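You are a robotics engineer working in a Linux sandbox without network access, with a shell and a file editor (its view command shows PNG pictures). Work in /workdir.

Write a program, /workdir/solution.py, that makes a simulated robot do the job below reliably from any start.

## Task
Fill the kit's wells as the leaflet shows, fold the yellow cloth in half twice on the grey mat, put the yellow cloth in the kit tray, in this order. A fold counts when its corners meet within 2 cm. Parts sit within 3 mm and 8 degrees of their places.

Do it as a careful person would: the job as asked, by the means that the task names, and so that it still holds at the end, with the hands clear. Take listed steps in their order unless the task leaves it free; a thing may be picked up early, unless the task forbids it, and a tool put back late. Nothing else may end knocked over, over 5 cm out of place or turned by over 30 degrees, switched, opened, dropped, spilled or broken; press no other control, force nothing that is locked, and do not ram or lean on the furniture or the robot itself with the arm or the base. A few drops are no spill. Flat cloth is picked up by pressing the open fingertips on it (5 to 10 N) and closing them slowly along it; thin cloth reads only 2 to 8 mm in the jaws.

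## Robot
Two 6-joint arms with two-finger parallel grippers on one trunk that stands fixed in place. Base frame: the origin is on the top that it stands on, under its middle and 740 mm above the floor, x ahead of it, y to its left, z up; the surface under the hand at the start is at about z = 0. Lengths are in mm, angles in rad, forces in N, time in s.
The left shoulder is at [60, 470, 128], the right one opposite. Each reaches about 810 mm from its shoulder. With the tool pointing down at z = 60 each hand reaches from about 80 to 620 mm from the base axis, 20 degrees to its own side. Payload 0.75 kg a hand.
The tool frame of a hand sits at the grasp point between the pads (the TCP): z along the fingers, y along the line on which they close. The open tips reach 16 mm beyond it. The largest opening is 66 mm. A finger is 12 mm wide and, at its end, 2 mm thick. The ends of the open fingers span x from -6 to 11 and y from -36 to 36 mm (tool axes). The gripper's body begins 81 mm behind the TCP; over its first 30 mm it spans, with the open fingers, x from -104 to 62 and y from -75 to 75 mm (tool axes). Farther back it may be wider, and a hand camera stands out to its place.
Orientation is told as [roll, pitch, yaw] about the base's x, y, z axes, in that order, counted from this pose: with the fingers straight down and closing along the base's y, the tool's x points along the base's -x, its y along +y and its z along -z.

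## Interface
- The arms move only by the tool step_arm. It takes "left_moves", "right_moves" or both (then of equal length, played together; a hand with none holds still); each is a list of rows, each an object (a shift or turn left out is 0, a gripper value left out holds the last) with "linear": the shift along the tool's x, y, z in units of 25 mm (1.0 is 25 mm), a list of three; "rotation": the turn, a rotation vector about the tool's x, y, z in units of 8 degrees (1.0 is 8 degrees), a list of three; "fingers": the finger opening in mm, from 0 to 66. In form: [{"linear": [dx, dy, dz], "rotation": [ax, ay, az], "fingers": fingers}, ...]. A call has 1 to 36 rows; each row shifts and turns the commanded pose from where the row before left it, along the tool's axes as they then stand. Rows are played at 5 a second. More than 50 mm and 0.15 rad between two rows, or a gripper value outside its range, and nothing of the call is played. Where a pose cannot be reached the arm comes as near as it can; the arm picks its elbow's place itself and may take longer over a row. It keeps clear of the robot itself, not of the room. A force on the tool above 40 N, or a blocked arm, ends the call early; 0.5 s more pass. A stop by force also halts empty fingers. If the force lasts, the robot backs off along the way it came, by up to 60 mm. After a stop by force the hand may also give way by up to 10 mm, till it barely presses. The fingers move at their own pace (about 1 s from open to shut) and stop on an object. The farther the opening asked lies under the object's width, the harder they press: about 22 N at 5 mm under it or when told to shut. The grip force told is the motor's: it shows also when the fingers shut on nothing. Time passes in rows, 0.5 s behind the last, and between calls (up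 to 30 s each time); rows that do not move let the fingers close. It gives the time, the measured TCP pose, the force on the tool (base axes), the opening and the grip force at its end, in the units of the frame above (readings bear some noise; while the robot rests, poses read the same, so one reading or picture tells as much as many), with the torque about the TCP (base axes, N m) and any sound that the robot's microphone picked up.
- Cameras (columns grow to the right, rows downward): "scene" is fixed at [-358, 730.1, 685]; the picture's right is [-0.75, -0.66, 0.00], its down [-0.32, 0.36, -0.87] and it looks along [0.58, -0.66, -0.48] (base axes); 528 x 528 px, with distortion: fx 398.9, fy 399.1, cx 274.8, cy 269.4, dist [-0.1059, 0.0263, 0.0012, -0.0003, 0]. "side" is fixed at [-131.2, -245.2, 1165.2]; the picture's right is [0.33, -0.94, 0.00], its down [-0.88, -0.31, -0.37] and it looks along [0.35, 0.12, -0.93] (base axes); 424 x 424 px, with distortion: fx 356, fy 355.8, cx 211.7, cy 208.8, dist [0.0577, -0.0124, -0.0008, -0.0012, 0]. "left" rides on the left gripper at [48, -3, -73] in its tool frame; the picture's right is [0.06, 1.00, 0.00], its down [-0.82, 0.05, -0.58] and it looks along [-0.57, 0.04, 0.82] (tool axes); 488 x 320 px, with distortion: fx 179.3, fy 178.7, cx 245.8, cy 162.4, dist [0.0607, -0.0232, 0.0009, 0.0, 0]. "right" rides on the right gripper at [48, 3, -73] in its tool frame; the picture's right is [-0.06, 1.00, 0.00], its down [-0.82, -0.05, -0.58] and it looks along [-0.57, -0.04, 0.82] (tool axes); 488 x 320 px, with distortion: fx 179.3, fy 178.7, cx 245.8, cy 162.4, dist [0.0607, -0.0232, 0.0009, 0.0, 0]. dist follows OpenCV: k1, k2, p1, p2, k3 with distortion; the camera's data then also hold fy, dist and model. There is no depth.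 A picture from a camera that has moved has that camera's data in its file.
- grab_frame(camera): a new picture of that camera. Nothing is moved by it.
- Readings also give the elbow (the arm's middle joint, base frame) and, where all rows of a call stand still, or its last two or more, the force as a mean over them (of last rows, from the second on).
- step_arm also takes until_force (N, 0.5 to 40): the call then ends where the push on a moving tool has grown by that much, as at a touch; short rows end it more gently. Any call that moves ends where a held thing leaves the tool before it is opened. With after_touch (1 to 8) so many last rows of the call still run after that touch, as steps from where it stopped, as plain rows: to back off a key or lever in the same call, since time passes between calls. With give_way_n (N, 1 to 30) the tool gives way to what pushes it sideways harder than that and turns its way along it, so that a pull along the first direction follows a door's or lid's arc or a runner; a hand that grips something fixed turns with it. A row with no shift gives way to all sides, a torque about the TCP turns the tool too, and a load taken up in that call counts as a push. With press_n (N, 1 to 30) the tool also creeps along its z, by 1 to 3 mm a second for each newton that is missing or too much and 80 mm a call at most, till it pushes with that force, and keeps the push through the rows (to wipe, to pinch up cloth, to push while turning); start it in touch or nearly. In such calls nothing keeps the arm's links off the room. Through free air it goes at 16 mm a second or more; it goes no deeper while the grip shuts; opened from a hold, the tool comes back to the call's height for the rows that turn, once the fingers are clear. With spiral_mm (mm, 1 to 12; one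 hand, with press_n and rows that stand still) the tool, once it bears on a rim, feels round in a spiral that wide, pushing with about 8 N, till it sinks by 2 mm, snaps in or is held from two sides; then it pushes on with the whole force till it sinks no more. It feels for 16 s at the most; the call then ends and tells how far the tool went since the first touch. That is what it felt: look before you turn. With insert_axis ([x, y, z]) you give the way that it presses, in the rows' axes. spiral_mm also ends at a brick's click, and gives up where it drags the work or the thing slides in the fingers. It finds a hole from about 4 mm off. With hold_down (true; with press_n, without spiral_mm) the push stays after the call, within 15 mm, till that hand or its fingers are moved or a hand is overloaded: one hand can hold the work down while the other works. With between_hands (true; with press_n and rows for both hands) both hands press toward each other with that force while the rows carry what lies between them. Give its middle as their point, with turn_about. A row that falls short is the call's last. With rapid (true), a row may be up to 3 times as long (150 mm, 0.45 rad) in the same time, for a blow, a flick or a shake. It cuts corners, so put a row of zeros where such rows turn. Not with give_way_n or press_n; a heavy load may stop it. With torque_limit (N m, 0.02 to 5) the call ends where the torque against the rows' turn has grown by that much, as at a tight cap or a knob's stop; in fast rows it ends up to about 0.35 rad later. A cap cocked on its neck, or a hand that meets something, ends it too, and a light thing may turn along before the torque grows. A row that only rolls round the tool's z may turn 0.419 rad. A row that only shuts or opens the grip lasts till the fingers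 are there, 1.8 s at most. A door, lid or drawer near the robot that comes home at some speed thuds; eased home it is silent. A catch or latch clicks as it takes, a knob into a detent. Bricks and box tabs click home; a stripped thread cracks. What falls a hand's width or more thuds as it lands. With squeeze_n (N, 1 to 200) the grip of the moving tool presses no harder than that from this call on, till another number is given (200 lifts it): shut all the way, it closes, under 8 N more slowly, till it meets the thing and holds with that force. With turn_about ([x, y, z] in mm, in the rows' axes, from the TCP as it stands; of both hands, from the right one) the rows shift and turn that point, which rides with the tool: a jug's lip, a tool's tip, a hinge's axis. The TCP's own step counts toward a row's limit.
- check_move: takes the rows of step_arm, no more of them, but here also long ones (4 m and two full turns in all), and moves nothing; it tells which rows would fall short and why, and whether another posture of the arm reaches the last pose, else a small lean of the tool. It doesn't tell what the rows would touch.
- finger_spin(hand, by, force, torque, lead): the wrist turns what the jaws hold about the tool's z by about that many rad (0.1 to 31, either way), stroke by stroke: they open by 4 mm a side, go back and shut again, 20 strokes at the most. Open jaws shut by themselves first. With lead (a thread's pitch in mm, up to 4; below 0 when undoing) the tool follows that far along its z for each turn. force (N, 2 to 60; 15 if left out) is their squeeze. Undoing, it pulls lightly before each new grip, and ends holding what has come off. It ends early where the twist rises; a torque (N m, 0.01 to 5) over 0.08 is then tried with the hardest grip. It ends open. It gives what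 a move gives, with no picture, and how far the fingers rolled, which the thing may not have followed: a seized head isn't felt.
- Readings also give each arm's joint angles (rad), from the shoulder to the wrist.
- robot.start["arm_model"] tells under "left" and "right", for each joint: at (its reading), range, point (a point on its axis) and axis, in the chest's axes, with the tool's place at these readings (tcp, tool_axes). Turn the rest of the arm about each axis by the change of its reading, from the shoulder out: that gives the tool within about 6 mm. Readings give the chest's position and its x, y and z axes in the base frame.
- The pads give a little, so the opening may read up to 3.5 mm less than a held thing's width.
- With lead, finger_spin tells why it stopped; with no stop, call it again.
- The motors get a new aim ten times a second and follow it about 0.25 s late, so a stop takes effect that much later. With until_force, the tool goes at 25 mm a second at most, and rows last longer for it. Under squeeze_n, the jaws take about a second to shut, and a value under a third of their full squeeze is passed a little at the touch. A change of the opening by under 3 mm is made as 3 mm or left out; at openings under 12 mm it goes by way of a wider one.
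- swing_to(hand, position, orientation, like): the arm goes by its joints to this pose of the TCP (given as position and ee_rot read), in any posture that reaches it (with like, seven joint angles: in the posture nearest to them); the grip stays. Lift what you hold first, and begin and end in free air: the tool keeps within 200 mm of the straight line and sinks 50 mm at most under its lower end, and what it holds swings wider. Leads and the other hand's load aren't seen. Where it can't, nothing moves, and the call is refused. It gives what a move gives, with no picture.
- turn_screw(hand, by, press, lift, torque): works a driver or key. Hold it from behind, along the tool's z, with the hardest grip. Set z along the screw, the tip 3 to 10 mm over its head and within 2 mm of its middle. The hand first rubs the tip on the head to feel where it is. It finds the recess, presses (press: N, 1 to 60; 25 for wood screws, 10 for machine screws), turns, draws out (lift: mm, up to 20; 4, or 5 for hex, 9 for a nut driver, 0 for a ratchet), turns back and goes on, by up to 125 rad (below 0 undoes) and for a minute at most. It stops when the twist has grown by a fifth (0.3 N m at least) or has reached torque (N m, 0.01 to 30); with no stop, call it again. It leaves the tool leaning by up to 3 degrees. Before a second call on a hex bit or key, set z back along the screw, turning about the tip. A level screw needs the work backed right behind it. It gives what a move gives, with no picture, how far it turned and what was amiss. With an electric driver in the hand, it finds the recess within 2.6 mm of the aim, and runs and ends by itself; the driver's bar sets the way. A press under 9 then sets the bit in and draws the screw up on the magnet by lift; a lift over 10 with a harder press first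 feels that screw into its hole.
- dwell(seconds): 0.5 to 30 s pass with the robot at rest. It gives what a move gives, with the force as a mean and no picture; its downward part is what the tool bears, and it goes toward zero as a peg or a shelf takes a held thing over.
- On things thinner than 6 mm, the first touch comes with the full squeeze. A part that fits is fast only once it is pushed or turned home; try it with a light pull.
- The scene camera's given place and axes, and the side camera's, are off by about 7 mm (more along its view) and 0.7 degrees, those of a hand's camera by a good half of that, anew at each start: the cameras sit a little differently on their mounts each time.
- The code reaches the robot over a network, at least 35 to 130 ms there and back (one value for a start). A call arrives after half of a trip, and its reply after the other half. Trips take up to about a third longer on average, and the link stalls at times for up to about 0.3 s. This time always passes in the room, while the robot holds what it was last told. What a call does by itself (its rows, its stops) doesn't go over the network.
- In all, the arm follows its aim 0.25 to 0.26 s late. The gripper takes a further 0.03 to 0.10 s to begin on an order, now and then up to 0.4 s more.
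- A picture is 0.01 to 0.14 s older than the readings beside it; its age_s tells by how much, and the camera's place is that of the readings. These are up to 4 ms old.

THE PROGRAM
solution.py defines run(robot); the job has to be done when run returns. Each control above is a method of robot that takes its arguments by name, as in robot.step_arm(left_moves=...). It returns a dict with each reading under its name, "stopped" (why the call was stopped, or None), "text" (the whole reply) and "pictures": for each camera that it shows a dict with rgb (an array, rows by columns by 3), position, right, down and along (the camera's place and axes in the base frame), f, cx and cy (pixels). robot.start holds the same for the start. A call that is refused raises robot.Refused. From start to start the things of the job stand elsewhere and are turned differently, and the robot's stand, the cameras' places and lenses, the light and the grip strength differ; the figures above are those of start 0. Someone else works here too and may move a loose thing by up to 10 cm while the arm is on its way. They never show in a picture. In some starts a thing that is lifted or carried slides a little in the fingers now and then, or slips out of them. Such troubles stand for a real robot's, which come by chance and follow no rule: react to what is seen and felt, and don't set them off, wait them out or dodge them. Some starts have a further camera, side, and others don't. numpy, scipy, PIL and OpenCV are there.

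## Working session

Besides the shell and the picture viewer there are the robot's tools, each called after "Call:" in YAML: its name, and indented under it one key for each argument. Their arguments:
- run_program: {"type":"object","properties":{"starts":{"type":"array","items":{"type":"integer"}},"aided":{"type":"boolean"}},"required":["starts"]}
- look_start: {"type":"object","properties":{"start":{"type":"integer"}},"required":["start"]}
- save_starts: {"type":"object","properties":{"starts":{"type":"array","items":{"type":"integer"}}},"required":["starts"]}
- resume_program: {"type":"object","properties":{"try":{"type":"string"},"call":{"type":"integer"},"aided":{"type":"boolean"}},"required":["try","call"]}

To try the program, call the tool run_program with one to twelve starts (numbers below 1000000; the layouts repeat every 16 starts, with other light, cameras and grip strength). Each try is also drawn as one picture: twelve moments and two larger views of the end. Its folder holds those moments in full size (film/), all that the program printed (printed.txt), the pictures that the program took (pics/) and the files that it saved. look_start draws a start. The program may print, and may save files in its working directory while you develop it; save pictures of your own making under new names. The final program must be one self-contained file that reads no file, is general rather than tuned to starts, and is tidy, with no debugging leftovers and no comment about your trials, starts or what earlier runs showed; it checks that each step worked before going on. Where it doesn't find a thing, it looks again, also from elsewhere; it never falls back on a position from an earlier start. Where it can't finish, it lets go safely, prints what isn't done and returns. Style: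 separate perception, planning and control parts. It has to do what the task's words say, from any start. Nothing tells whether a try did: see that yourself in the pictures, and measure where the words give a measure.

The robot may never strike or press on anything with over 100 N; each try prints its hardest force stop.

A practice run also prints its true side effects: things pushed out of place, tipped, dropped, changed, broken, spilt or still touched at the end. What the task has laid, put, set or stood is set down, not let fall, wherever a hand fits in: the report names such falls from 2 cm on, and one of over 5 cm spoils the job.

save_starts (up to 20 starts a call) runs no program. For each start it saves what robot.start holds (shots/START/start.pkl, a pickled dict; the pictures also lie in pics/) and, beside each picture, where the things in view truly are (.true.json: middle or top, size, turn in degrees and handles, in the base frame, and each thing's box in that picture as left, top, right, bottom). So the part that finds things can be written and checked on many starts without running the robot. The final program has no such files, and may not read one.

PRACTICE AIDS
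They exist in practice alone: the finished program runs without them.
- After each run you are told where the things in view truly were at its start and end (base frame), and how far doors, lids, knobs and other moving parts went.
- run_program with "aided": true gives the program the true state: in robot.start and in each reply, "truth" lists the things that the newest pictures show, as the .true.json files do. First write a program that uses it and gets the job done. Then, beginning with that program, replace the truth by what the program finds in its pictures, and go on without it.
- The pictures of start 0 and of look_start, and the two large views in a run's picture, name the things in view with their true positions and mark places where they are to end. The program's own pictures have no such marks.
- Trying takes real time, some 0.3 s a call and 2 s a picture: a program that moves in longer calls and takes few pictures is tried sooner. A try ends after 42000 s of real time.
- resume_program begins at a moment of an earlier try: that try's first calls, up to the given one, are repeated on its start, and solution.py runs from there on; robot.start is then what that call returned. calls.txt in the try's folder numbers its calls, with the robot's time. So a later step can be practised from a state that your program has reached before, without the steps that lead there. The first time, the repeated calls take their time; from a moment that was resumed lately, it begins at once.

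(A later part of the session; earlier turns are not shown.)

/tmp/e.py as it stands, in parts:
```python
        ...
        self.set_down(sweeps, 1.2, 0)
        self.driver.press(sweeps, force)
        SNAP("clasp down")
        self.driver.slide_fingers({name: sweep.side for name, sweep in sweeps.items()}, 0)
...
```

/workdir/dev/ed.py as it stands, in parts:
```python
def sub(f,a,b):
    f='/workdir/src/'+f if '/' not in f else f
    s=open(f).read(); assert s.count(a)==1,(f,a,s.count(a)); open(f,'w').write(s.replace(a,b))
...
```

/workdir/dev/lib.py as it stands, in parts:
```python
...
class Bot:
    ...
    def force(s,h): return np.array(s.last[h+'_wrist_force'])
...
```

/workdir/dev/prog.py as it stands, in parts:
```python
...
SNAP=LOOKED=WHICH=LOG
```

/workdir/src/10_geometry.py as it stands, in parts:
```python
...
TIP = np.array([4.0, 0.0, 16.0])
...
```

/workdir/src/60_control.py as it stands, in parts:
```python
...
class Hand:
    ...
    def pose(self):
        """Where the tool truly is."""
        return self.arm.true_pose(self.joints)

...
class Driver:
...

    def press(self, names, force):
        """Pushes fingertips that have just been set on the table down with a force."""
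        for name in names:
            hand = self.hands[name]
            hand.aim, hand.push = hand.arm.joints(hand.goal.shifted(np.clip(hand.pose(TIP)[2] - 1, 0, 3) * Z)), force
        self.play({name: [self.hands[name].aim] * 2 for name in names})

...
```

```bash
cd /workdir; sed -i -E "s/^f='([0-9a-z_]+)'/f='\1.py'/" /tmp/e.py; cat >> /tmp/e.py <<'E'
sub('65_grips.py','''        self.driver.press(sweeps, force)
        SNAP("clasp down")''','''        self.driver.press(sweeps, force, thickness=0)
        SNAP("clasp down")''')
sub('60_control.py','''    def press(self, names, force):
        """Pushes fingertips that have just been set on the table down with a force."""''','''    def press(self, names, force, thickness=3):
        """Pushes fingertips down with a force that have just been set on the table, or on cloth of up to some thickness."""''')
sub('60_control.py','hand.pose(TIP)[2] - 1, 0, 3)','hand.pose(TIP)[2] - 1, 0, thickness)')
E
python3 /tmp/e.py; python3 dev/build.py; grep -n "smooth\|NEAT" src/*.py dev/job.py dev/dryjob.py | cut -c1-160; grep -n "def floor_at" -A6 src/*.py; grep -n "def tool_pose" -A6 src/10_geometry.py; grep -n "def hand_points" -B22 -A14 src/10_geometry.py
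```

```text
dev/job.py:23:        if kind in ('first fold','second fold','smooth','stow'):
dev/job.py:31:        if not (tag in ('second fold pinch','clasp down','smooth pinch','stow pinch','smooth land') or (tag.endswith('pinch') and not m.force)): r
dev/job.py:35:        elif m.kind in ('smooth','stow'):
dev/dryjob.py:10:heap=outline_of(sq*Pose([-75,-70,0]),70,70); after=dict(pull=flat,peel=outline_of(placed(297,304,80*DEG),148,76),shift=outline_of(placed(230,14
src/35_scene.py:109:    def floor_at(self, point):
src/35_scene.py-110-        return TRAY_FLOOR * (abs(self.tray.inverse()(point)[:2]) < TRAY_INSIDE).all()
src/35_scene.py-111-
src/35_scene.py-112-
src/35_scene.py-113-def turned_onto_mat(view, mat):
src/35_scene.py-114-    """The view's pose, turned by up to some degrees so that the mat lies where the view shows it."""
src/35_scene.py-115-    turns = grid(*[np.arange(-7, 7.1, 1) * DEG] * 3)
110:def tool_pose(position, yaw, pitch=0.0, roll=0.0):
111-    """A tool pose; with no pitch and roll the fingers point down, and the camera looks along yaw."""
112-    return Pose(position, Rotation.from_euler("xyz", [roll, pitch, yaw]).as_matrix() @ POINTING_DOWN)
113-
114-
115-def robust_fit(residuals, start, prior, spread, scale, rounds=5):
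116-    """Gauss-Newton fit that plays down residuals beyond scale; prior and spread hold each unknown."""
220-
221-# A finger's cross-sections in the tool frame: z, least x, greatest x, thickness beyond the opening.
222-FINGER_SECTIONS = [(16, -1, 9, 2), (-10, -10, 17, 12), (-40, -20, 34, 24), (-70, -20, 30, 24)]
223-# A finger as the hand's camera sees it: two convex pieces, with y counted from the opening.
224-FINGER_PIECES = np.array([[(9.3, 0, 16.3), (-1, 0, 16.3), (9.3, 2, 16.3), (15, 11, -10), (17.5, 17, -27), (-25, 5, -60), (0, 30, -55)],
225-                          [(17, 14, -20), (17.5, 17, -27), (20, 30, -36), (17, 60, -40), (-20, 110, -58), (-25, 5, -60), (0, 5, -20)]])
226-TIP = np.array([4.0, 0.0, 16.0])
227-PAD = np.array([4.0, 0.0, 10.0])
228-FULL_GAP = 66.0
229-
230-TRAY_RIM = np.array([133.4, 127.8, 30.4])
231-TRAY_FOOT = np.array([130.2, 126.1, 5.0])
232-TRAY_INSIDE = np.array([129.2, 123.5])
233-TRAY_FLOOR = 4.0
234-FOAM_FRONT, FOAM_TOP = 65.7, 28.5
235-WELLS_X = 100.5
236-MAT_HALF = np.array([310.0, 460.0, 0.0])
237-LEAFLET_HALF = np.array([96.5, 210.0, 0.0])
238-LEAFLET_HEIGHT = 265.0
239-CLOTH_SIDE = 300.0
240-
241-
242:def hand_points(gap):
243-    """Points on those faces of a hand that can meet something, in the tool frame."""
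244-    sections = np.array(FINGER_SECTIONS[::-1], float)
245-    fingers = []
246-    for z in (16, 7, -2, -11, -21, -32, -44, -57):
247-        low, high, thick = (np.interp(z, sections[:, 0], column) for column in sections.T[1:])
248-        sides = gap / 2 + np.linspace(0, thick, 2 + int(thick / 13))
249-        fingers.append(grid(np.linspace(low, high, 2 + int((high - low) / 13)), np.r_[sides, -sides], [z]))
250-    wrist = [48 * heading(np.arange(12) * np.pi / 6) + z * Z for z in (-125, -160, -195, -230)]
251-    return np.concatenate(fingers + wrist + [grid(np.linspace(-22, 28, 5), np.linspace(-78, 78, 13), [-72]),
252-                                             grid([40, 52, 64], [-18, -6, 6, 18], [-68]),
253-                                             grid(np.linspace(-112, -36, 7), np.linspace(-33, 33, 6), [-85]),
254-                                             grid([-112, 66], [-30, 0, 30], [-115, -145])])
```

```bash
cd /workdir; cat /tmp/cal1.txt | tail -60; ls src dev exps | head -120
```

```text
033_start78 16 [216, 1009, 141, 1436] [147.0, 149.0] [-5.0, -0.0] [([(355, 268), (353, 269), (285, 244), (241, 376), (188, 182)],), (np.int64(2804),)]
033_start79 17 [223, 1000, 138, 1224] [147.0, 149.0] [0.0, 3.0] [([(370, 271), (350, 274), (238, 250), (259, 402), (113, 177)],), (np.int64(2579),)]
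033_start80 17 [228, 997, 153, 1305] [147.0, 149.0] [-0.0, -0.0] [([(393, 270), (386, 271), (390, 270), (264, 391), (210, 193)],), (np.int64(2681),)]
033_start81 18 [196, 996, 137, 1298] [146.0, 150.0] [-0.0, -0.0] [([(336, 270), (313, 276), (274, 253), (233, 409), (178, 201)],), (np.int64(2621),)]
033_start82 18 [211, 1001, 157, 1282] [147.0, 150.0] [-3.0, -0.0] [([(386, 270), (322, 273), (385, 270), (288, 408), (211, 178)],), (np.int64(2651),)]
033_start83 17 [218, 1056, 148, 1199] [146.0, 149.0] [-1.0, -2.0] [([(358, 269), (323, 273), (358, 268), (278, 407), (207, 222)],), (np.int64(2625),)]
033_start84 17 [221, 824, 126, 1266] [147.0, 150.0] [3.0, -1.0] [([(351, 273), (352, 273), (309, 259), (240, 397), (183, 181)],), (np.int64(2437),)]
034_start85 22 [212, 862, 127, 1314] [147.0, 150.0] [0.0, -1.0] [([(339, 272), (339, 272), (284, 248), (218, 344), (194, 208)],), (np.int64(2517),)]
034_start86 23 [204, 921, 136, 1171] [147.0, 149.0] [-0.0, -1.0] [([(357, 269), (357, 270), (269, 249), (259, 351), (170, 179)],), (np.int64(2432),)]
034_start87 23 [231, 880, 128, 1336] [147.0, 149.0] [5.0, 3.0] [([(367, 276), (359, 277), (293, 261), (250, 362), (196, 187)],), (np.int64(2580),)]
034_start88 25 [198, 964, 114, 1153] [147.0, 149.0] [-2.0, -0.0] [([(311, 220), (211, 244), (310, 220), (213, 351), (177, 166)],), (np.int64(2425),)]
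034_start89 21 [218, 970, 133, 1357] [148.0, 149.0] [-6.0, 2.0] [([(372, 267), (372, 268), (273, 236), (220, 307), (195, 180)],), (np.int64(2678),)]
034_start90 19 [231, 871, 153, 1228] [147.0, 149.0] [0.0, 1.0] [([(394, 272), (394, 272), (315, 252), (274, 340), (131, 169)],), (np.int64(2483),)]
034_start91 17 [210, 1018, 140, 1322] [147.0, 149.0] [1.0, 0.0] [([(358, 273), (356, 273), (278, 262), (234, 398), (190, 195)],), (np.int64(2691),)]
034_start92 17 [228, 799, 179, 1350] [147.0, 149.0] [8.0, 2.0] [([(334, 257), (403, 279), (144, 190), (339, 296), (134, 147)],), (np.int64(2556),)]
034_start93 18 [226, 1012, 169, 1319] [147.0, 149.0] [7.0, 2.0] [([(399, 278), (398, 278), (328, 263), (269, 401), (220, 197)],), (np.int64(2722),)]
034_start94 23 [214, 976, 154, 1437] [147.0, 149.0] [-5.0, -0.0] [([(385, 268), (378, 268), (267, 248), (258, 367), (194, 179)],), (np.int64(2782),)]
034_start95 18 [223, 906, 139, 1254] [147.0, 149.0] [1.0, 2.0] [([(371, 271), (327, 275), (307, 255), (247, 420), (143, 196)],), (np.int64(2519),)]
035_start100 22 [230, 965, 126, 1200] [147.0, 149.0] [3.0, -1.0] [([(358, 273), (359, 273), (319, 258), (253, 403), (184, 176)],), (np.int64(2515),)]
035_start101 18 [212, 996, 139, 1309] [147.0, 149.0] [0.0, -2.0] [([(354, 272), (337, 273), (358, 272), (247, 402), (200, 215)],), (np.int64(2654),)]
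035_start102 18 [222, 930, 148, 1188] [147.0, 150.0] [-1.0, -0.0] [([(374, 268), (376, 269), (193, 227), (261, 296), (123, 151)],), (np.int64(2483),)]
035_start103 20 [228, 1017, 179, 1362] [147.0, 149.0] [4.0, 3.0] [([(410, 275), (410, 276), (329, 241), (336, 291), (208, 163)],), (np.int64(2783),)]
035_start104 18 [177, 981, 118, 1078] [147.0, 150.0] [-2.0, -0.0] [([(277, 220), (300, 220), (277, 219), (228, 356), (141, 154)],), (np.int64(2351),)]
035_start105 17 [206, 947, 152, 1300] [147.0, 149.0] [-5.0, 2.0] [([(362, 269), (361, 269), (289, 236), (267, 289), (202, 181)],), (np.int64(2604),)]
035_start106 18 [229, 1030, 152, 1323] [147.0, 149.0] [-0.0, 2.0] [([(391, 272), (387, 272), (305, 253), (263, 382), (114, 156)],), (np.int64(2735),)]
035_start96 20 [234, 891, 137, 1313] [148.0, 149.0] [-1.0, -1.0] [([(373, 270), (286, 301), (318, 251), (262, 361), (198, 191)],), (np.int64(2573),)]
035_start97 25 [199, 837, 127, 1340] [147.0, 150.0] [0.0, -1.0] [([(324, 271), (268, 287), (295, 267), (235, 411), (173, 196)],), (np.int64(2507),)]
035_start98 21 [207, 1019, 156, 1189] [147.0, 149.0] [-3.0, -1.0] [([(380, 270), (377, 270), (379, 270), (274, 413), (211, 176)],), (np.int64(2568),)]
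035_start99 19 [215, 1002, 146, 1182] [146.0, 150.0] [-1.0, -2.0] [([(377, 270), (361, 271), (378, 270), (286, 409), (209, 217)],), (np.int64(2542),)]
036_start107 17 [208, 994, 141, 1340] [147.0, 149.0] [1.0, 0.0] [([(360, 273), (355, 273), (232, 271), (232, 397), (185, 194)],), (np.int64(2685),)]
036_start108 20 [225, 893, 135, 1263] [147.0, 149.0] [10.0, 3.0] [([(296, 260), (354, 281), (125, 194), (291, 297), (118, 165)],), (np.int64(2515),)]
036_start109 20 [232, 923, 169, 1338] [146.0, 149.0] [6.0, 2.0] [([(406, 276), (401, 276), (328, 253), (280, 409), (228, 196)],), (np.int64(2667),)]
036_start110 19 [220, 939, 142, 1365] [147.0, 150.0] [-5.0, -1.0] [([(371, 269), (363, 269), (271, 249), (237, 369), (184, 180)],), (np.int64(2670),)]
036_start111 18 [223, 966, 136, 1245] [147.0, 149.0] [0.0, 3.0] [([(360, 271), (341, 274), (177, 245), (241, 401), (142, 183)],), (np.int64(2567),)]
036_start112 19 [230, 1008, 138, 1248] [147.0, 149.0] [-0.0, 0.0] [([(364, 270), (348, 271), (297, 253), (246, 385), (193, 192)],), (np.int64(2624),)]
036_start113 18 [211, 938, 135, 1315] [147.0, 150.0] [-0.0, -1.0] [([(337, 270), (313, 275), (287, 254), (227, 405), (179, 199)],), (np.int64(2608),)]
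036_start114 16 [207, 1025, 159, 1170] [147.0, 149.0] [-2.0, -1.0] [([(373, 271), (374, 271), (373, 271), (269, 402), (203, 178)],), (np.int64(2561),)]
036_start115 16 [210, 844, 140, 1273] [147.0, 150.0] [-1.0, -4.0] [([(357, 270), (315, 287), (230, 235), (259, 329), (209, 193)],), (np.int64(2467),)]
036_start116 17 [235, 841, 135, 1289] [147.0, 149.0] [2.0, -0.0] [([(368, 272), (369, 272), (317, 254), (259, 392), (195, 180)],), (np.int64(2502),)]
036_start117 18 [202, 1000, 136, 1296] [147.0, 149.0] [0.0, -0.0] [([(338, 272), (330, 273), (340, 272), (234, 403), (198, 220)],), (np.int64(2631),)]
037_start118 23 [224, 849, 150, 1108] [147.0, 150.0] [-1.0, -1.0] [([(388, 269), (388, 269), (307, 252), (267, 368), (159, 188)],), (np.int64(2334),)]
037_start119 21 [219, 799, 166, 1289] [148.0, 149.0] [6.0, 2.0] [([(398, 277), (392, 278), (301, 246), (293, 295), (213, 173)],), (np.int64(2475),)]
037_start120 17 [205, 998, 113, 1040] [147.0, 149.0] [-1.0, -0.0] [([(322, 220), (318, 221), (317, 220), (222, 358), (152, 152)],), (np.int64(2354),)]
037_start121 17 [217, 1002, 130, 1328] [147.0, 149.0] [-5.0, 2.0] [([(361, 268), (360, 268), (258, 241), (239, 295), (183, 176)],), (np.int64(2673),)]
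037_start122 25 [224, 908, 154, 1368] [147.0, 149.0] [0.0, 1.0] [([(384, 273), (368, 273), (166, 241), (270, 360), (131, 165)],), (np.int64(2654),)]
037_start123 27 [215, 1038, 125, 1367] [147.0, 149.0] [1.0, 0.0] [([(343, 273), (325, 278), (288, 253), (240, 364), (191, 187)],), (np.int64(2741),)]
037_start124 26 [221, 879, 160, 1368] [147.0, 149.0] [9.0, 3.0] [([(318, 252), (386, 280), (136, 190), (321, 297), (111, 125)],), (np.int64(2629),)]
037_start125 26 [218, 932, 158, 1299] [147.0, 150.0] [6.0, 2.0] [([(377, 277), (379, 277), (321, 264), (273, 400), (228, 198)],), (np.int64(2608),)]
037_start126 28 [211, 928, 149, 1386] [147.0, 149.0] [-4.0, -1.0] [([(360, 270), (361, 270), (294, 245), (247, 368), (185, 179)],), (np.int64(2672),)]
037_start127 27 [215, 919, 137, 1266] [147.0, 150.0] [-0.0, 3.0] [([(367, 271), (364, 271), (286, 250), (246, 388), (116, 167)],), (np.int64(2539),)]
037_start128 20 [223, 904, 155, 1240] [148.0, 149.0] [-0.0, -0.0] [([(383, 270), (375, 271), (323, 253), (260, 372), (214, 193)],), (np.int64(2520),)]
038_start129 20 [148, 1038, 124, 1275] [147.0, 150.0] [-1.0, -0.0] [([(271, 269), (271, 275), (217, 247), (198, 376), (135, 180)],), (np.int64(2580),)]
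038_start130 19 [208, 920, 167, 1246] [146.0, 150.0] [-2.0, -1.0] [([(375, 270), (379, 270), (373, 270), (277, 403), (215, 178)],), (np.int64(2543),)]
038_start131 18 [209, 851, 147, 1198] [147.0, 150.0] [-2.0, -3.0] [([(361, 269), (343, 271), (363, 269), (273, 408), (203, 221)],), (np.int64(2399),)]
038_start132 20 [229, 937, 127, 1260] [147.0, 149.0] [3.0, -0.0] [([(361, 273), (358, 274), (312, 257), (242, 394), (168, 178)],), (np.int64(2547),)]
038_start133 20 [194, 964, 108, 1370] [147.0, 150.0] [1.0, -1.0] [([(301, 272), (282, 291), (280, 267), (216, 376), (190, 206)],), (np.int64(2634),)]
038_start134 18 [226, 908, 151, 1211] [147.0, 149.0] [-0.0, -0.0] [([(387, 269), (387, 269), (300, 246), (270, 310), (161, 174)],), (np.int64(2499),)]
038_start135 17 [216, 1027, 142, 1382] [148.0, 149.0] [5.0, 3.0] [([(186, 277), (299, 279), (93, 225), (236, 281), (174, 162)],), (np.int64(2764),)]
038_start136 22 [200, 989, 132, 1206] [147.0, 149.0] [-1.0, -0.0] [([(332, 221), (332, 221), (290, 208), (217, 325), (172, 140)],), (np.int64(2529),)]
038_start137 21 [221, 997, 147, 1295] [148.0, 149.0] [-5.0, 3.0] [([(380, 268), (380, 268), (285, 232), (236, 296), (202, 179)],), (np.int64(2653),)]
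dev:
__pycache__
aim2.py
an.py
ana.py
bench.py
build.py
calall.py
calls.py
calstat.py
catch.py
cl.py
clasp_an.py
dry.py
dryjob.py
drykit.py
e2.py
ed.py
errfit.py
f2.py
f2tab.py
fingerfit.py
fr.py
gaps.py
getsurv.py
harness.py
job.py
lib.py
logs.sh
mock.py
moved.py
offs.py
opts.py
orth.py
outl.py
peek.py
peek2.py
peek3.py
pinches.py
plans.py
post.py
proffit.py
prog.py
pulls.py
ridge.py
scenes.pkl
scn.py
show.py
snaps.py
stiff.py
story.py
trayba.py
trayfit.py
zoom.py

exps:
019_bench.py
021.py
024.py
025.py
028.py
029.py
031.py
032.py
033.py
034.py
035.py
036.py
037.py
038.py
039.py
040.py
041.py

src:
10_geometry.py
20_parts.py
30_views.py
35_scene.py
40_find_parts.py
45_find_cloth.py
50_paths.py
55_cloth_plans.py
60_control.py
65_grips.py
80_job.py
82_kit.py
84_cloth.py
```

```bash
cd /workdir; cat src/84_cloth.py
```

```text
# ======================================================================================
# The job: the cloth
# ======================================================================================

class Cloth:
    """Opens and folds the cloth and lays it in the tray, judging from its outline after each move what has to come next."""

    FORM_AFTER = {"pull": SHEET, "spread away": SHEET, "spread near": SHEET, "first fold": STRIP, "peel": STRIP, "second fold": PACKET}
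    MOST_MOVES = 60

    def __init__(self, driver, scene, outline):
        self.driver, self.scene, self.outline = driver, scene, outline
        self.grips, self.planner = Grips(driver, scene), ClothPlanner(driver.arms, scene)
        self.form, self.spoilt, self.made, self.left_at = SHEET, False, [], []
        self.moves_left = self.MOST_MOVES
        self.look(outline.centre)

    def fold_twice(self):
        self.work_till(lambda: self.form == PACKET and not self.spoilt)

    def stow(self):
        """Lays the packet in the tray, and tells whether its folds have held."""
        self.work_till(lambda: self.spoilt or self.outline.lies_in_bay(self.scene.tray))
        return not self.spoilt

    def work_till(self, is_done):
        failures, shifted = 0, False
        while self.moves_left:
            self.moves_left -= 1
            moves = list(itertools.islice(self.planner.next_moves(self.outline, self.form, self.spoilt, self.made, self.left_at), failures + 1))
            if not moves:
                if self.spoilt or self.form == SHEET:
                    raise Unfinished("the hands can't get at the cloth")
                self.spoilt = True
                continue
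            move, spot = moves[-1], self.outline.centre
            LOG("MOVE", move.kind, round(merit_of(move.sweeps)), {n: (s.poses[0](TIP), np.round(s.poses[0].R[:, 2] * 100), np.round(s.poses[-1].R[:, 2] * 100)) for n, s in move.sweeps.items()})
            try:
                self.grips.approach(move.sweeps)
                shifted = not shifted and any(self.outline.has_moved(self.driver.look(name)) for name in move.sweeps)
                if not shifted:
                    self.make(move)
                    failures, spot = 0, move.middle
            except Hindered as reason:
                LOG("HINDERED", reason)
                failures += 1
            self.look(spot)
            self.spoilt = self.form != SHEET and (self.spoilt or not self.outline.has_form(self.form))
            if is_done():
                return
        raise Unfinished("the cloth doesn't come to lie as it should")

    def make(self, move):
        try:
            self.grips.drag(move) if move.is_drag else self.grips.lay(move)
        except Hindered:
            self.grips.give_up(move.sweeps)
            raise
        self.form = self.FORM_AFTER.get(move.kind, self.form)
        self.made = [move.kind] if self.spoilt else self.made + [move.kind]
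        self.left_at = [move.sweeps[name].poses[-1](TIP) for name in sorted(move.sweeps)]

    def look(self, spot):
        """Finds the cloth's outline round a spot; looks on where it goes out of sight, and elsewhere if it isn't there."""
        views, elsewhere, unsure = [], list(SEARCH_SPOTS), 0
        while unsure < 3:
            name = "right" if spot[1] < -100 else "left"
            self.grips.park(OTHER[name])
            for pose in cloth_lookouts(self.driver.arms[name], spot, {SHEET: 150, STRIP: 90}.get(self.form, 70)):
                with contextlib.suppress(Hindered):
                    self.driver.swing(self.scene, name, pose, FULL_GAP)
                views.append(self.driver.look(name))
            self.outline = Outline(views, self.scene, spot, 400, 2)
            if self.outline.area < 0.05 * CLOTH_SIDE ** 2:
                if not elsewhere:
                    raise Unfinished("the cloth can't be found")
                spot, views = elsewhere.pop(), []
            elif self.outline.sure.mean() > 0.97:
                break
            else:
                spot, unsure = self.outline.points[~self.outline.sure].mean(0), unsure + 1
        LOOKED(self, len(views))


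# ======================================================================================
# The job as a whole
# ======================================================================================

def run(robot):
    driver, undone = Driver(robot), ["fill the wells", "fold the cloth twice", "put the folded cloth in the tray"]
    try:
        scene, outline = survey(driver)
        kit = Kit(driver, scene)
        kit.fill()
        undone.pop(0)
        cloth, stowed = Cloth(driver, scene, outline), False
        while not stowed:
            cloth.fold_twice()
            kit.check_tray()
            stowed = cloth.stow()
        print("Done: the wells are filled, and the cloth is folded twice and lies in the tray.")
    except Exception as reason:
        LOG(__import__("traceback").format_exc())
        print(f"Not done: {', '.join(undone)}.  Reason: {reason}.")
        with contextlib.suppress(robot.Refused):
            driver.retire()
```

```bash
cd /workdir; cat src/65_grips.py; cat src/80_job.py
```

```text
class Grips:
    """The hands as they drag, pinch, carry and release the cloth."""

    def __init__(self, driver, scene):
        self.driver, self.scene, self.hands = driver, scene, driver.hands

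    def park(self, name):
        """Takes a hand out of the other's way; that one gives way first if it has to."""
        try:
            if norm(self.hands[name].goal.p - PARKS[name].p) > 30:
                self.driver.swing(self.scene, name, PARKS[name], FULL_GAP)
        except Hindered:
            for each in (OTHER[name], name):
                self.driver.swing(self.scene, each, PARKS[each], FULL_GAP)

    def approach(self, sweeps):
        """Brings the hands above their first stops."""
        if "right" not in sweeps:
            self.park("right")
        elif norm((self.hands["left"].goal.p - sweeps["right"].poses[0].p)[:2]) < 300:
            self.park("left")
        for name in sorted(sweeps, reverse=True):
            self.driver.swing(self.scene, name, sweeps[name].poses[0].shifted(HOVER * Z), sweeps[name].gap)

    def hover(self, sweeps, height):
        goals = {name: sweep.poses[0].shifted(height * Z) for name, sweep in sweeps.items()}
        if any(norm(self.hands[name].goal.p - goal.p) > 1 for name, goal in goals.items()) and self.driver.move(goals, speed=120):
            raise Hindered("a hand met something")

    def set_down(self, sweeps, tolerance, force):
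        """Presses the fingertips on the cloth with a force; with none, they just stand at their height."""
        above = {name: sweep.poses[0].shifted(12 * Z) for name, sweep in sweeps.items()}
        self.hover(sweeps, 32)
        for name in sweeps:
            self.hands[name].accept()
        if self.driver.move(above, speed=50):
            raise Hindered("a hand met something")
        self.driver.settle(above, tolerance=tolerance, tries=4, upright=0 if force else 1)
        self.driver.move({name: sweep.poses[0] for name, sweep in sweeps.items()}, speed=25)
        LOG("touch", *[f"{name[0]} {(sweep.poses[0].inverse()(self.hands[name].pose(TIP)) - TIP) * [1, -sweep.side, -1]}" for name, sweep in sweeps.items()])
        if force:
            self.driver.press(sweeps, force)
        else:
            self.driver.settle({name: sweep.poses[0] for name, sweep in sweeps.items()}, tolerance=1.6, upright=1.6)
            LOG("stands", *[f"{name[0]} {self.hands[name].pose(TIP) - sweep.poses[0](TIP)}" for name, sweep in sweeps.items()])

    def drag(self, move):
        """Draws the cloth along under the fingertips."""
        self.set_down(move.sweeps, 3.0, move.force)
        self.driver.move({name: sweep.poses[1] for name, sweep in move.sweeps.items()}, speed=60)
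        self.driver.relax()
        self.lift(move.sweeps)

    def lay(self, move):
        """Grasps the cloth, takes it through the stops and lets go."""
        if move.kind == "second fold":
            self.pinch_in_turn(move.sweeps, move.force)
        elif move.kind == "stow":
            self.clasp(move.sweeps, move.force)
        elif move.force:
            self.pinch(move.sweeps, move.force)
        else:
            self.skim(move.sweeps, np.inf if move.kind == "peel" else 3.55)
        SNAP(move.kind + " pinch")
        self.carry(move.sweeps, slice(1, move.summit + 1))
        SNAP(move.kind + " hang")
        self.carry(move.sweeps, slice(move.summit + 1, None))
        self.driver.settle({name: sweep.poses[-1] for name, sweep in move.sweeps.items()}, tolerance=1.5, tries=2, upright=1)
        SNAP(move.kind + " land")
        self.let_go(move.sweeps, PACKET_DRAW if move.kind == "second fold" else DRAW_OFF)
        SNAP(move.kind + " left")

    def pinch(self, sweeps, force):
        """Presses the open fingertips on the cloth and shuts them along it."""
        self.set_down(sweeps, 1.0, force)
        self.driver.shut_slowly(sweeps)
        self.check_hold(sweeps)

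    def skim(self, sweeps, thickest):
        """Shuts the fingers a little lower each time till they have a good hold, which so is on the top layer alone."""
        self.set_down(sweeps, 1.0, 0)
        names = list(sweeps)
        while names:
            self.driver.shut_slowly(names)
            LOG("skim", *[f"{name[0]} z {self.hands[name].pose(hand_points(8))[:, 2].min():.1f} gap {self.hands[name].gap}" for name in names])
            names = [name for name in names if self.hands[name].gap < 1.75 and self.hands[name].goal(TIP)[2] > -2.5]
            if names:
                self.driver.grip({name: sweeps[name].gap for name in names})
                self.driver.move({name: self.hands[name].goal.shifted(-Z) for name in names}, speed=20)
        self.check_hold(sweeps)
        if max(self.hands[name].gap for name in sweeps) > thickest:
            raise Hindered("a hand has caught more than the top layer")

    def pinch_in_turn(self, sweeps, force):
        """Pinches the closed edge and draws it on, so that the table's drag arches both layers up to the open edge, and shuts on them there."""
        right, left = sweeps["right"], sweeps["left"]
        self.hover(sweeps, 45)
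        self.pinch({"right": right}, force)
        raised = right.poses[0].shifted(ARCH_HEIGHTS["right"] * Z)
        self.driver.move({"right": [raised, right.poses[1]], "left": [self.hands["left"].goal, left.poses[1].shifted(40 * Z)]}, 40, {"left": ARCH_GAP})
        SNAP("tent")
        self.driver.move({"left": left.poses[1]}, speed=50)
        self.driver.settle({"left": left.poses[1]}, tolerance=1.5, tries=2, upright=1)
        SNAP("tent down")
        self.driver.shut_slowly(["left"])
        self.check_hold(sweeps)

    def clasp(self, sweeps, force):
        """Slides the outer finger along the table under a fold that lies before the inner one, and shuts on it."""
        self.set_down(sweeps, 1.2, 0)
        self.driver.press(sweeps, force, thickness=0)
        SNAP("clasp down")
        self.driver.slide_fingers({name: sweep.side for name, sweep in sweeps.items()}, 0)
        self.driver.await_shut(sweeps)
        self.check_hold(sweeps)

    def check_hold(self, names):
        self.driver.relax()
        LOG("pinched", *[f"{name[0]} {round(self.hands[name].force[2])}N gap {self.hands[name].gap}" for name in names])
        if min(self.hands[name].gap for name in names) < 0.7:
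            raise Hindered("a hand has missed the cloth")

    def carry(self, sweeps, stops):
        """Takes the hands through some of their stops together, to the end even if the cloth slips from one."""
        routes = {name: sweep.poses[stops] for name, sweep in sweeps.items()}
        for _ in range(4):
            if not self.driver.move(routes, speed=105):
                return
            passed = min(np.argmin([norm(pose.p - self.hands[name].pose.p) for pose in route]) for name, route in routes.items())
            routes = {name: route[passed:] for name, route in routes.items()}

    def let_go(self, sweeps, draw):
        """Opens the hands a little and draws them on by some way, so that the pinched ridge leans or falls over as a fold."""
        self.driver.grip({name: self.hands[name].gap + RELEASE_GAP for name in sweeps})
        self.driver.move({name: self.hands[name].goal.shifted(3 * Z - draw * sweep.side * unit(sweep.poses[-1].R[:, 1] * [1, 1, 0]))
                          for name, sweep in sweeps.items()}, speed=60)
        self.lift(sweeps)

    def give_up(self, sweeps):
        """Smooths out what the hands have pinched, and leaves them clear of it."""
        self.driver.relax()
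        holding = [name for name in sweeps if self.hands[name].holds]
        if holding:
            self.driver.slide_fingers(dict.fromkeys(holding, 0), max(sweep.gap for sweep in sweeps.values()) + 4)
        self.lift(sweeps)

    def lift(self, names):
        self.driver.move({name: self.hands[name].goal.shifted(70 * Z) for name in names}, speed=80)


# ======================================================================================
# The job: getting to know the table
# ======================================================================================

# Poses from which the hands look the table over, high above all on it: x, y, z, yaw and pitch in degrees.
SURVEY = [{"left": (270, 300, 300, -30, 10), "right": (230, -270, 300, 0, 15)},
          {"left": (340, 330, 240, 10, 20), "right": (330, -400, 250, -10, 20)},
          {"left": (290, 260, 190, -50, -10), "right": (330, -330, 200, 55, 10)},
          {"left": (240, 230, 260, -90, 5), "right": (230, -290, 165, 90, 5)},
          {"left": (250, 240, 170, -150, 10), "right": (250, -170, 165, 115, 15)},
          {"left": (290, 200, 190, -115, -15), "right": (270, -100, 230, 60, 10)},
          {"left": (280, 70, 170, -95, -10), "right": (230, -230, 165, 30, 15)},
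          {"left": (170, 70, 200, -60, -5), "right": (190, -300, 190, -15, -15)}]


def look_over(driver, rise):
    """Takes both hands through the survey's poses, raised by rise; gives their views and sets their cameras' mounts by them."""
    for name, arm in driver.arms.items():
        arm.errors = np.zeros_like(arm.errors)
        driver.synchronise(name)
    driver.move({name: Pose(at_height(hand.pose.p - 30 * X, max(hand.pose.p[2], 280)), hand.pose.R) for name, hand in driver.hands.items()},
                gaps=dict.fromkeys(driver.hands, FULL_GAP))
    views, mounts = [], {name: [] for name in driver.hands}
    for stop in SURVEY:
        driver.move({name: tool_pose(spot[:3] + rise * Z, spot[3] * DEG, spot[4] * DEG) for name, spot in stop.items()}, rest=1)
        for name in stop:
            views.append(driver.look(name))
            mounts[name].append(driver.hands[name].read.inverse() * views[-1].read_pose)
    for name, arm in driver.arms.items():
        arm.mount = Pose(np.mean([m.p for m in mounts[name]], 0), Rotation.from_matrix([m.R for m in mounts[name]]).mean().as_matrix())
    for view in views:
        arm = driver.arms[view.hand]
        view.joints = arm.read_joints(view.read_pose * arm.mount.inverse())
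    return views


def survey(driver):
    """Finds the things on the table and calibrates the arms on them; gives the scene and a rough outline of the cloth."""
    for rise in (0, 25, 50):
        views = look_over(driver, rise)
        scene = calibrate(driver.arms, views)
        if scene:
            found = {part: search_part(views, part, scene) for part in PARTS}
            LOG("parts", [pose and pose.p for pose in found.values()])
            scene.parts = {part: pose for part, pose in found.items() if pose}
            return scene, Outline(views, scene, scene.mat.p, 500, 4)
    raise Unfinished("the mat and the tray can't be made out")
```

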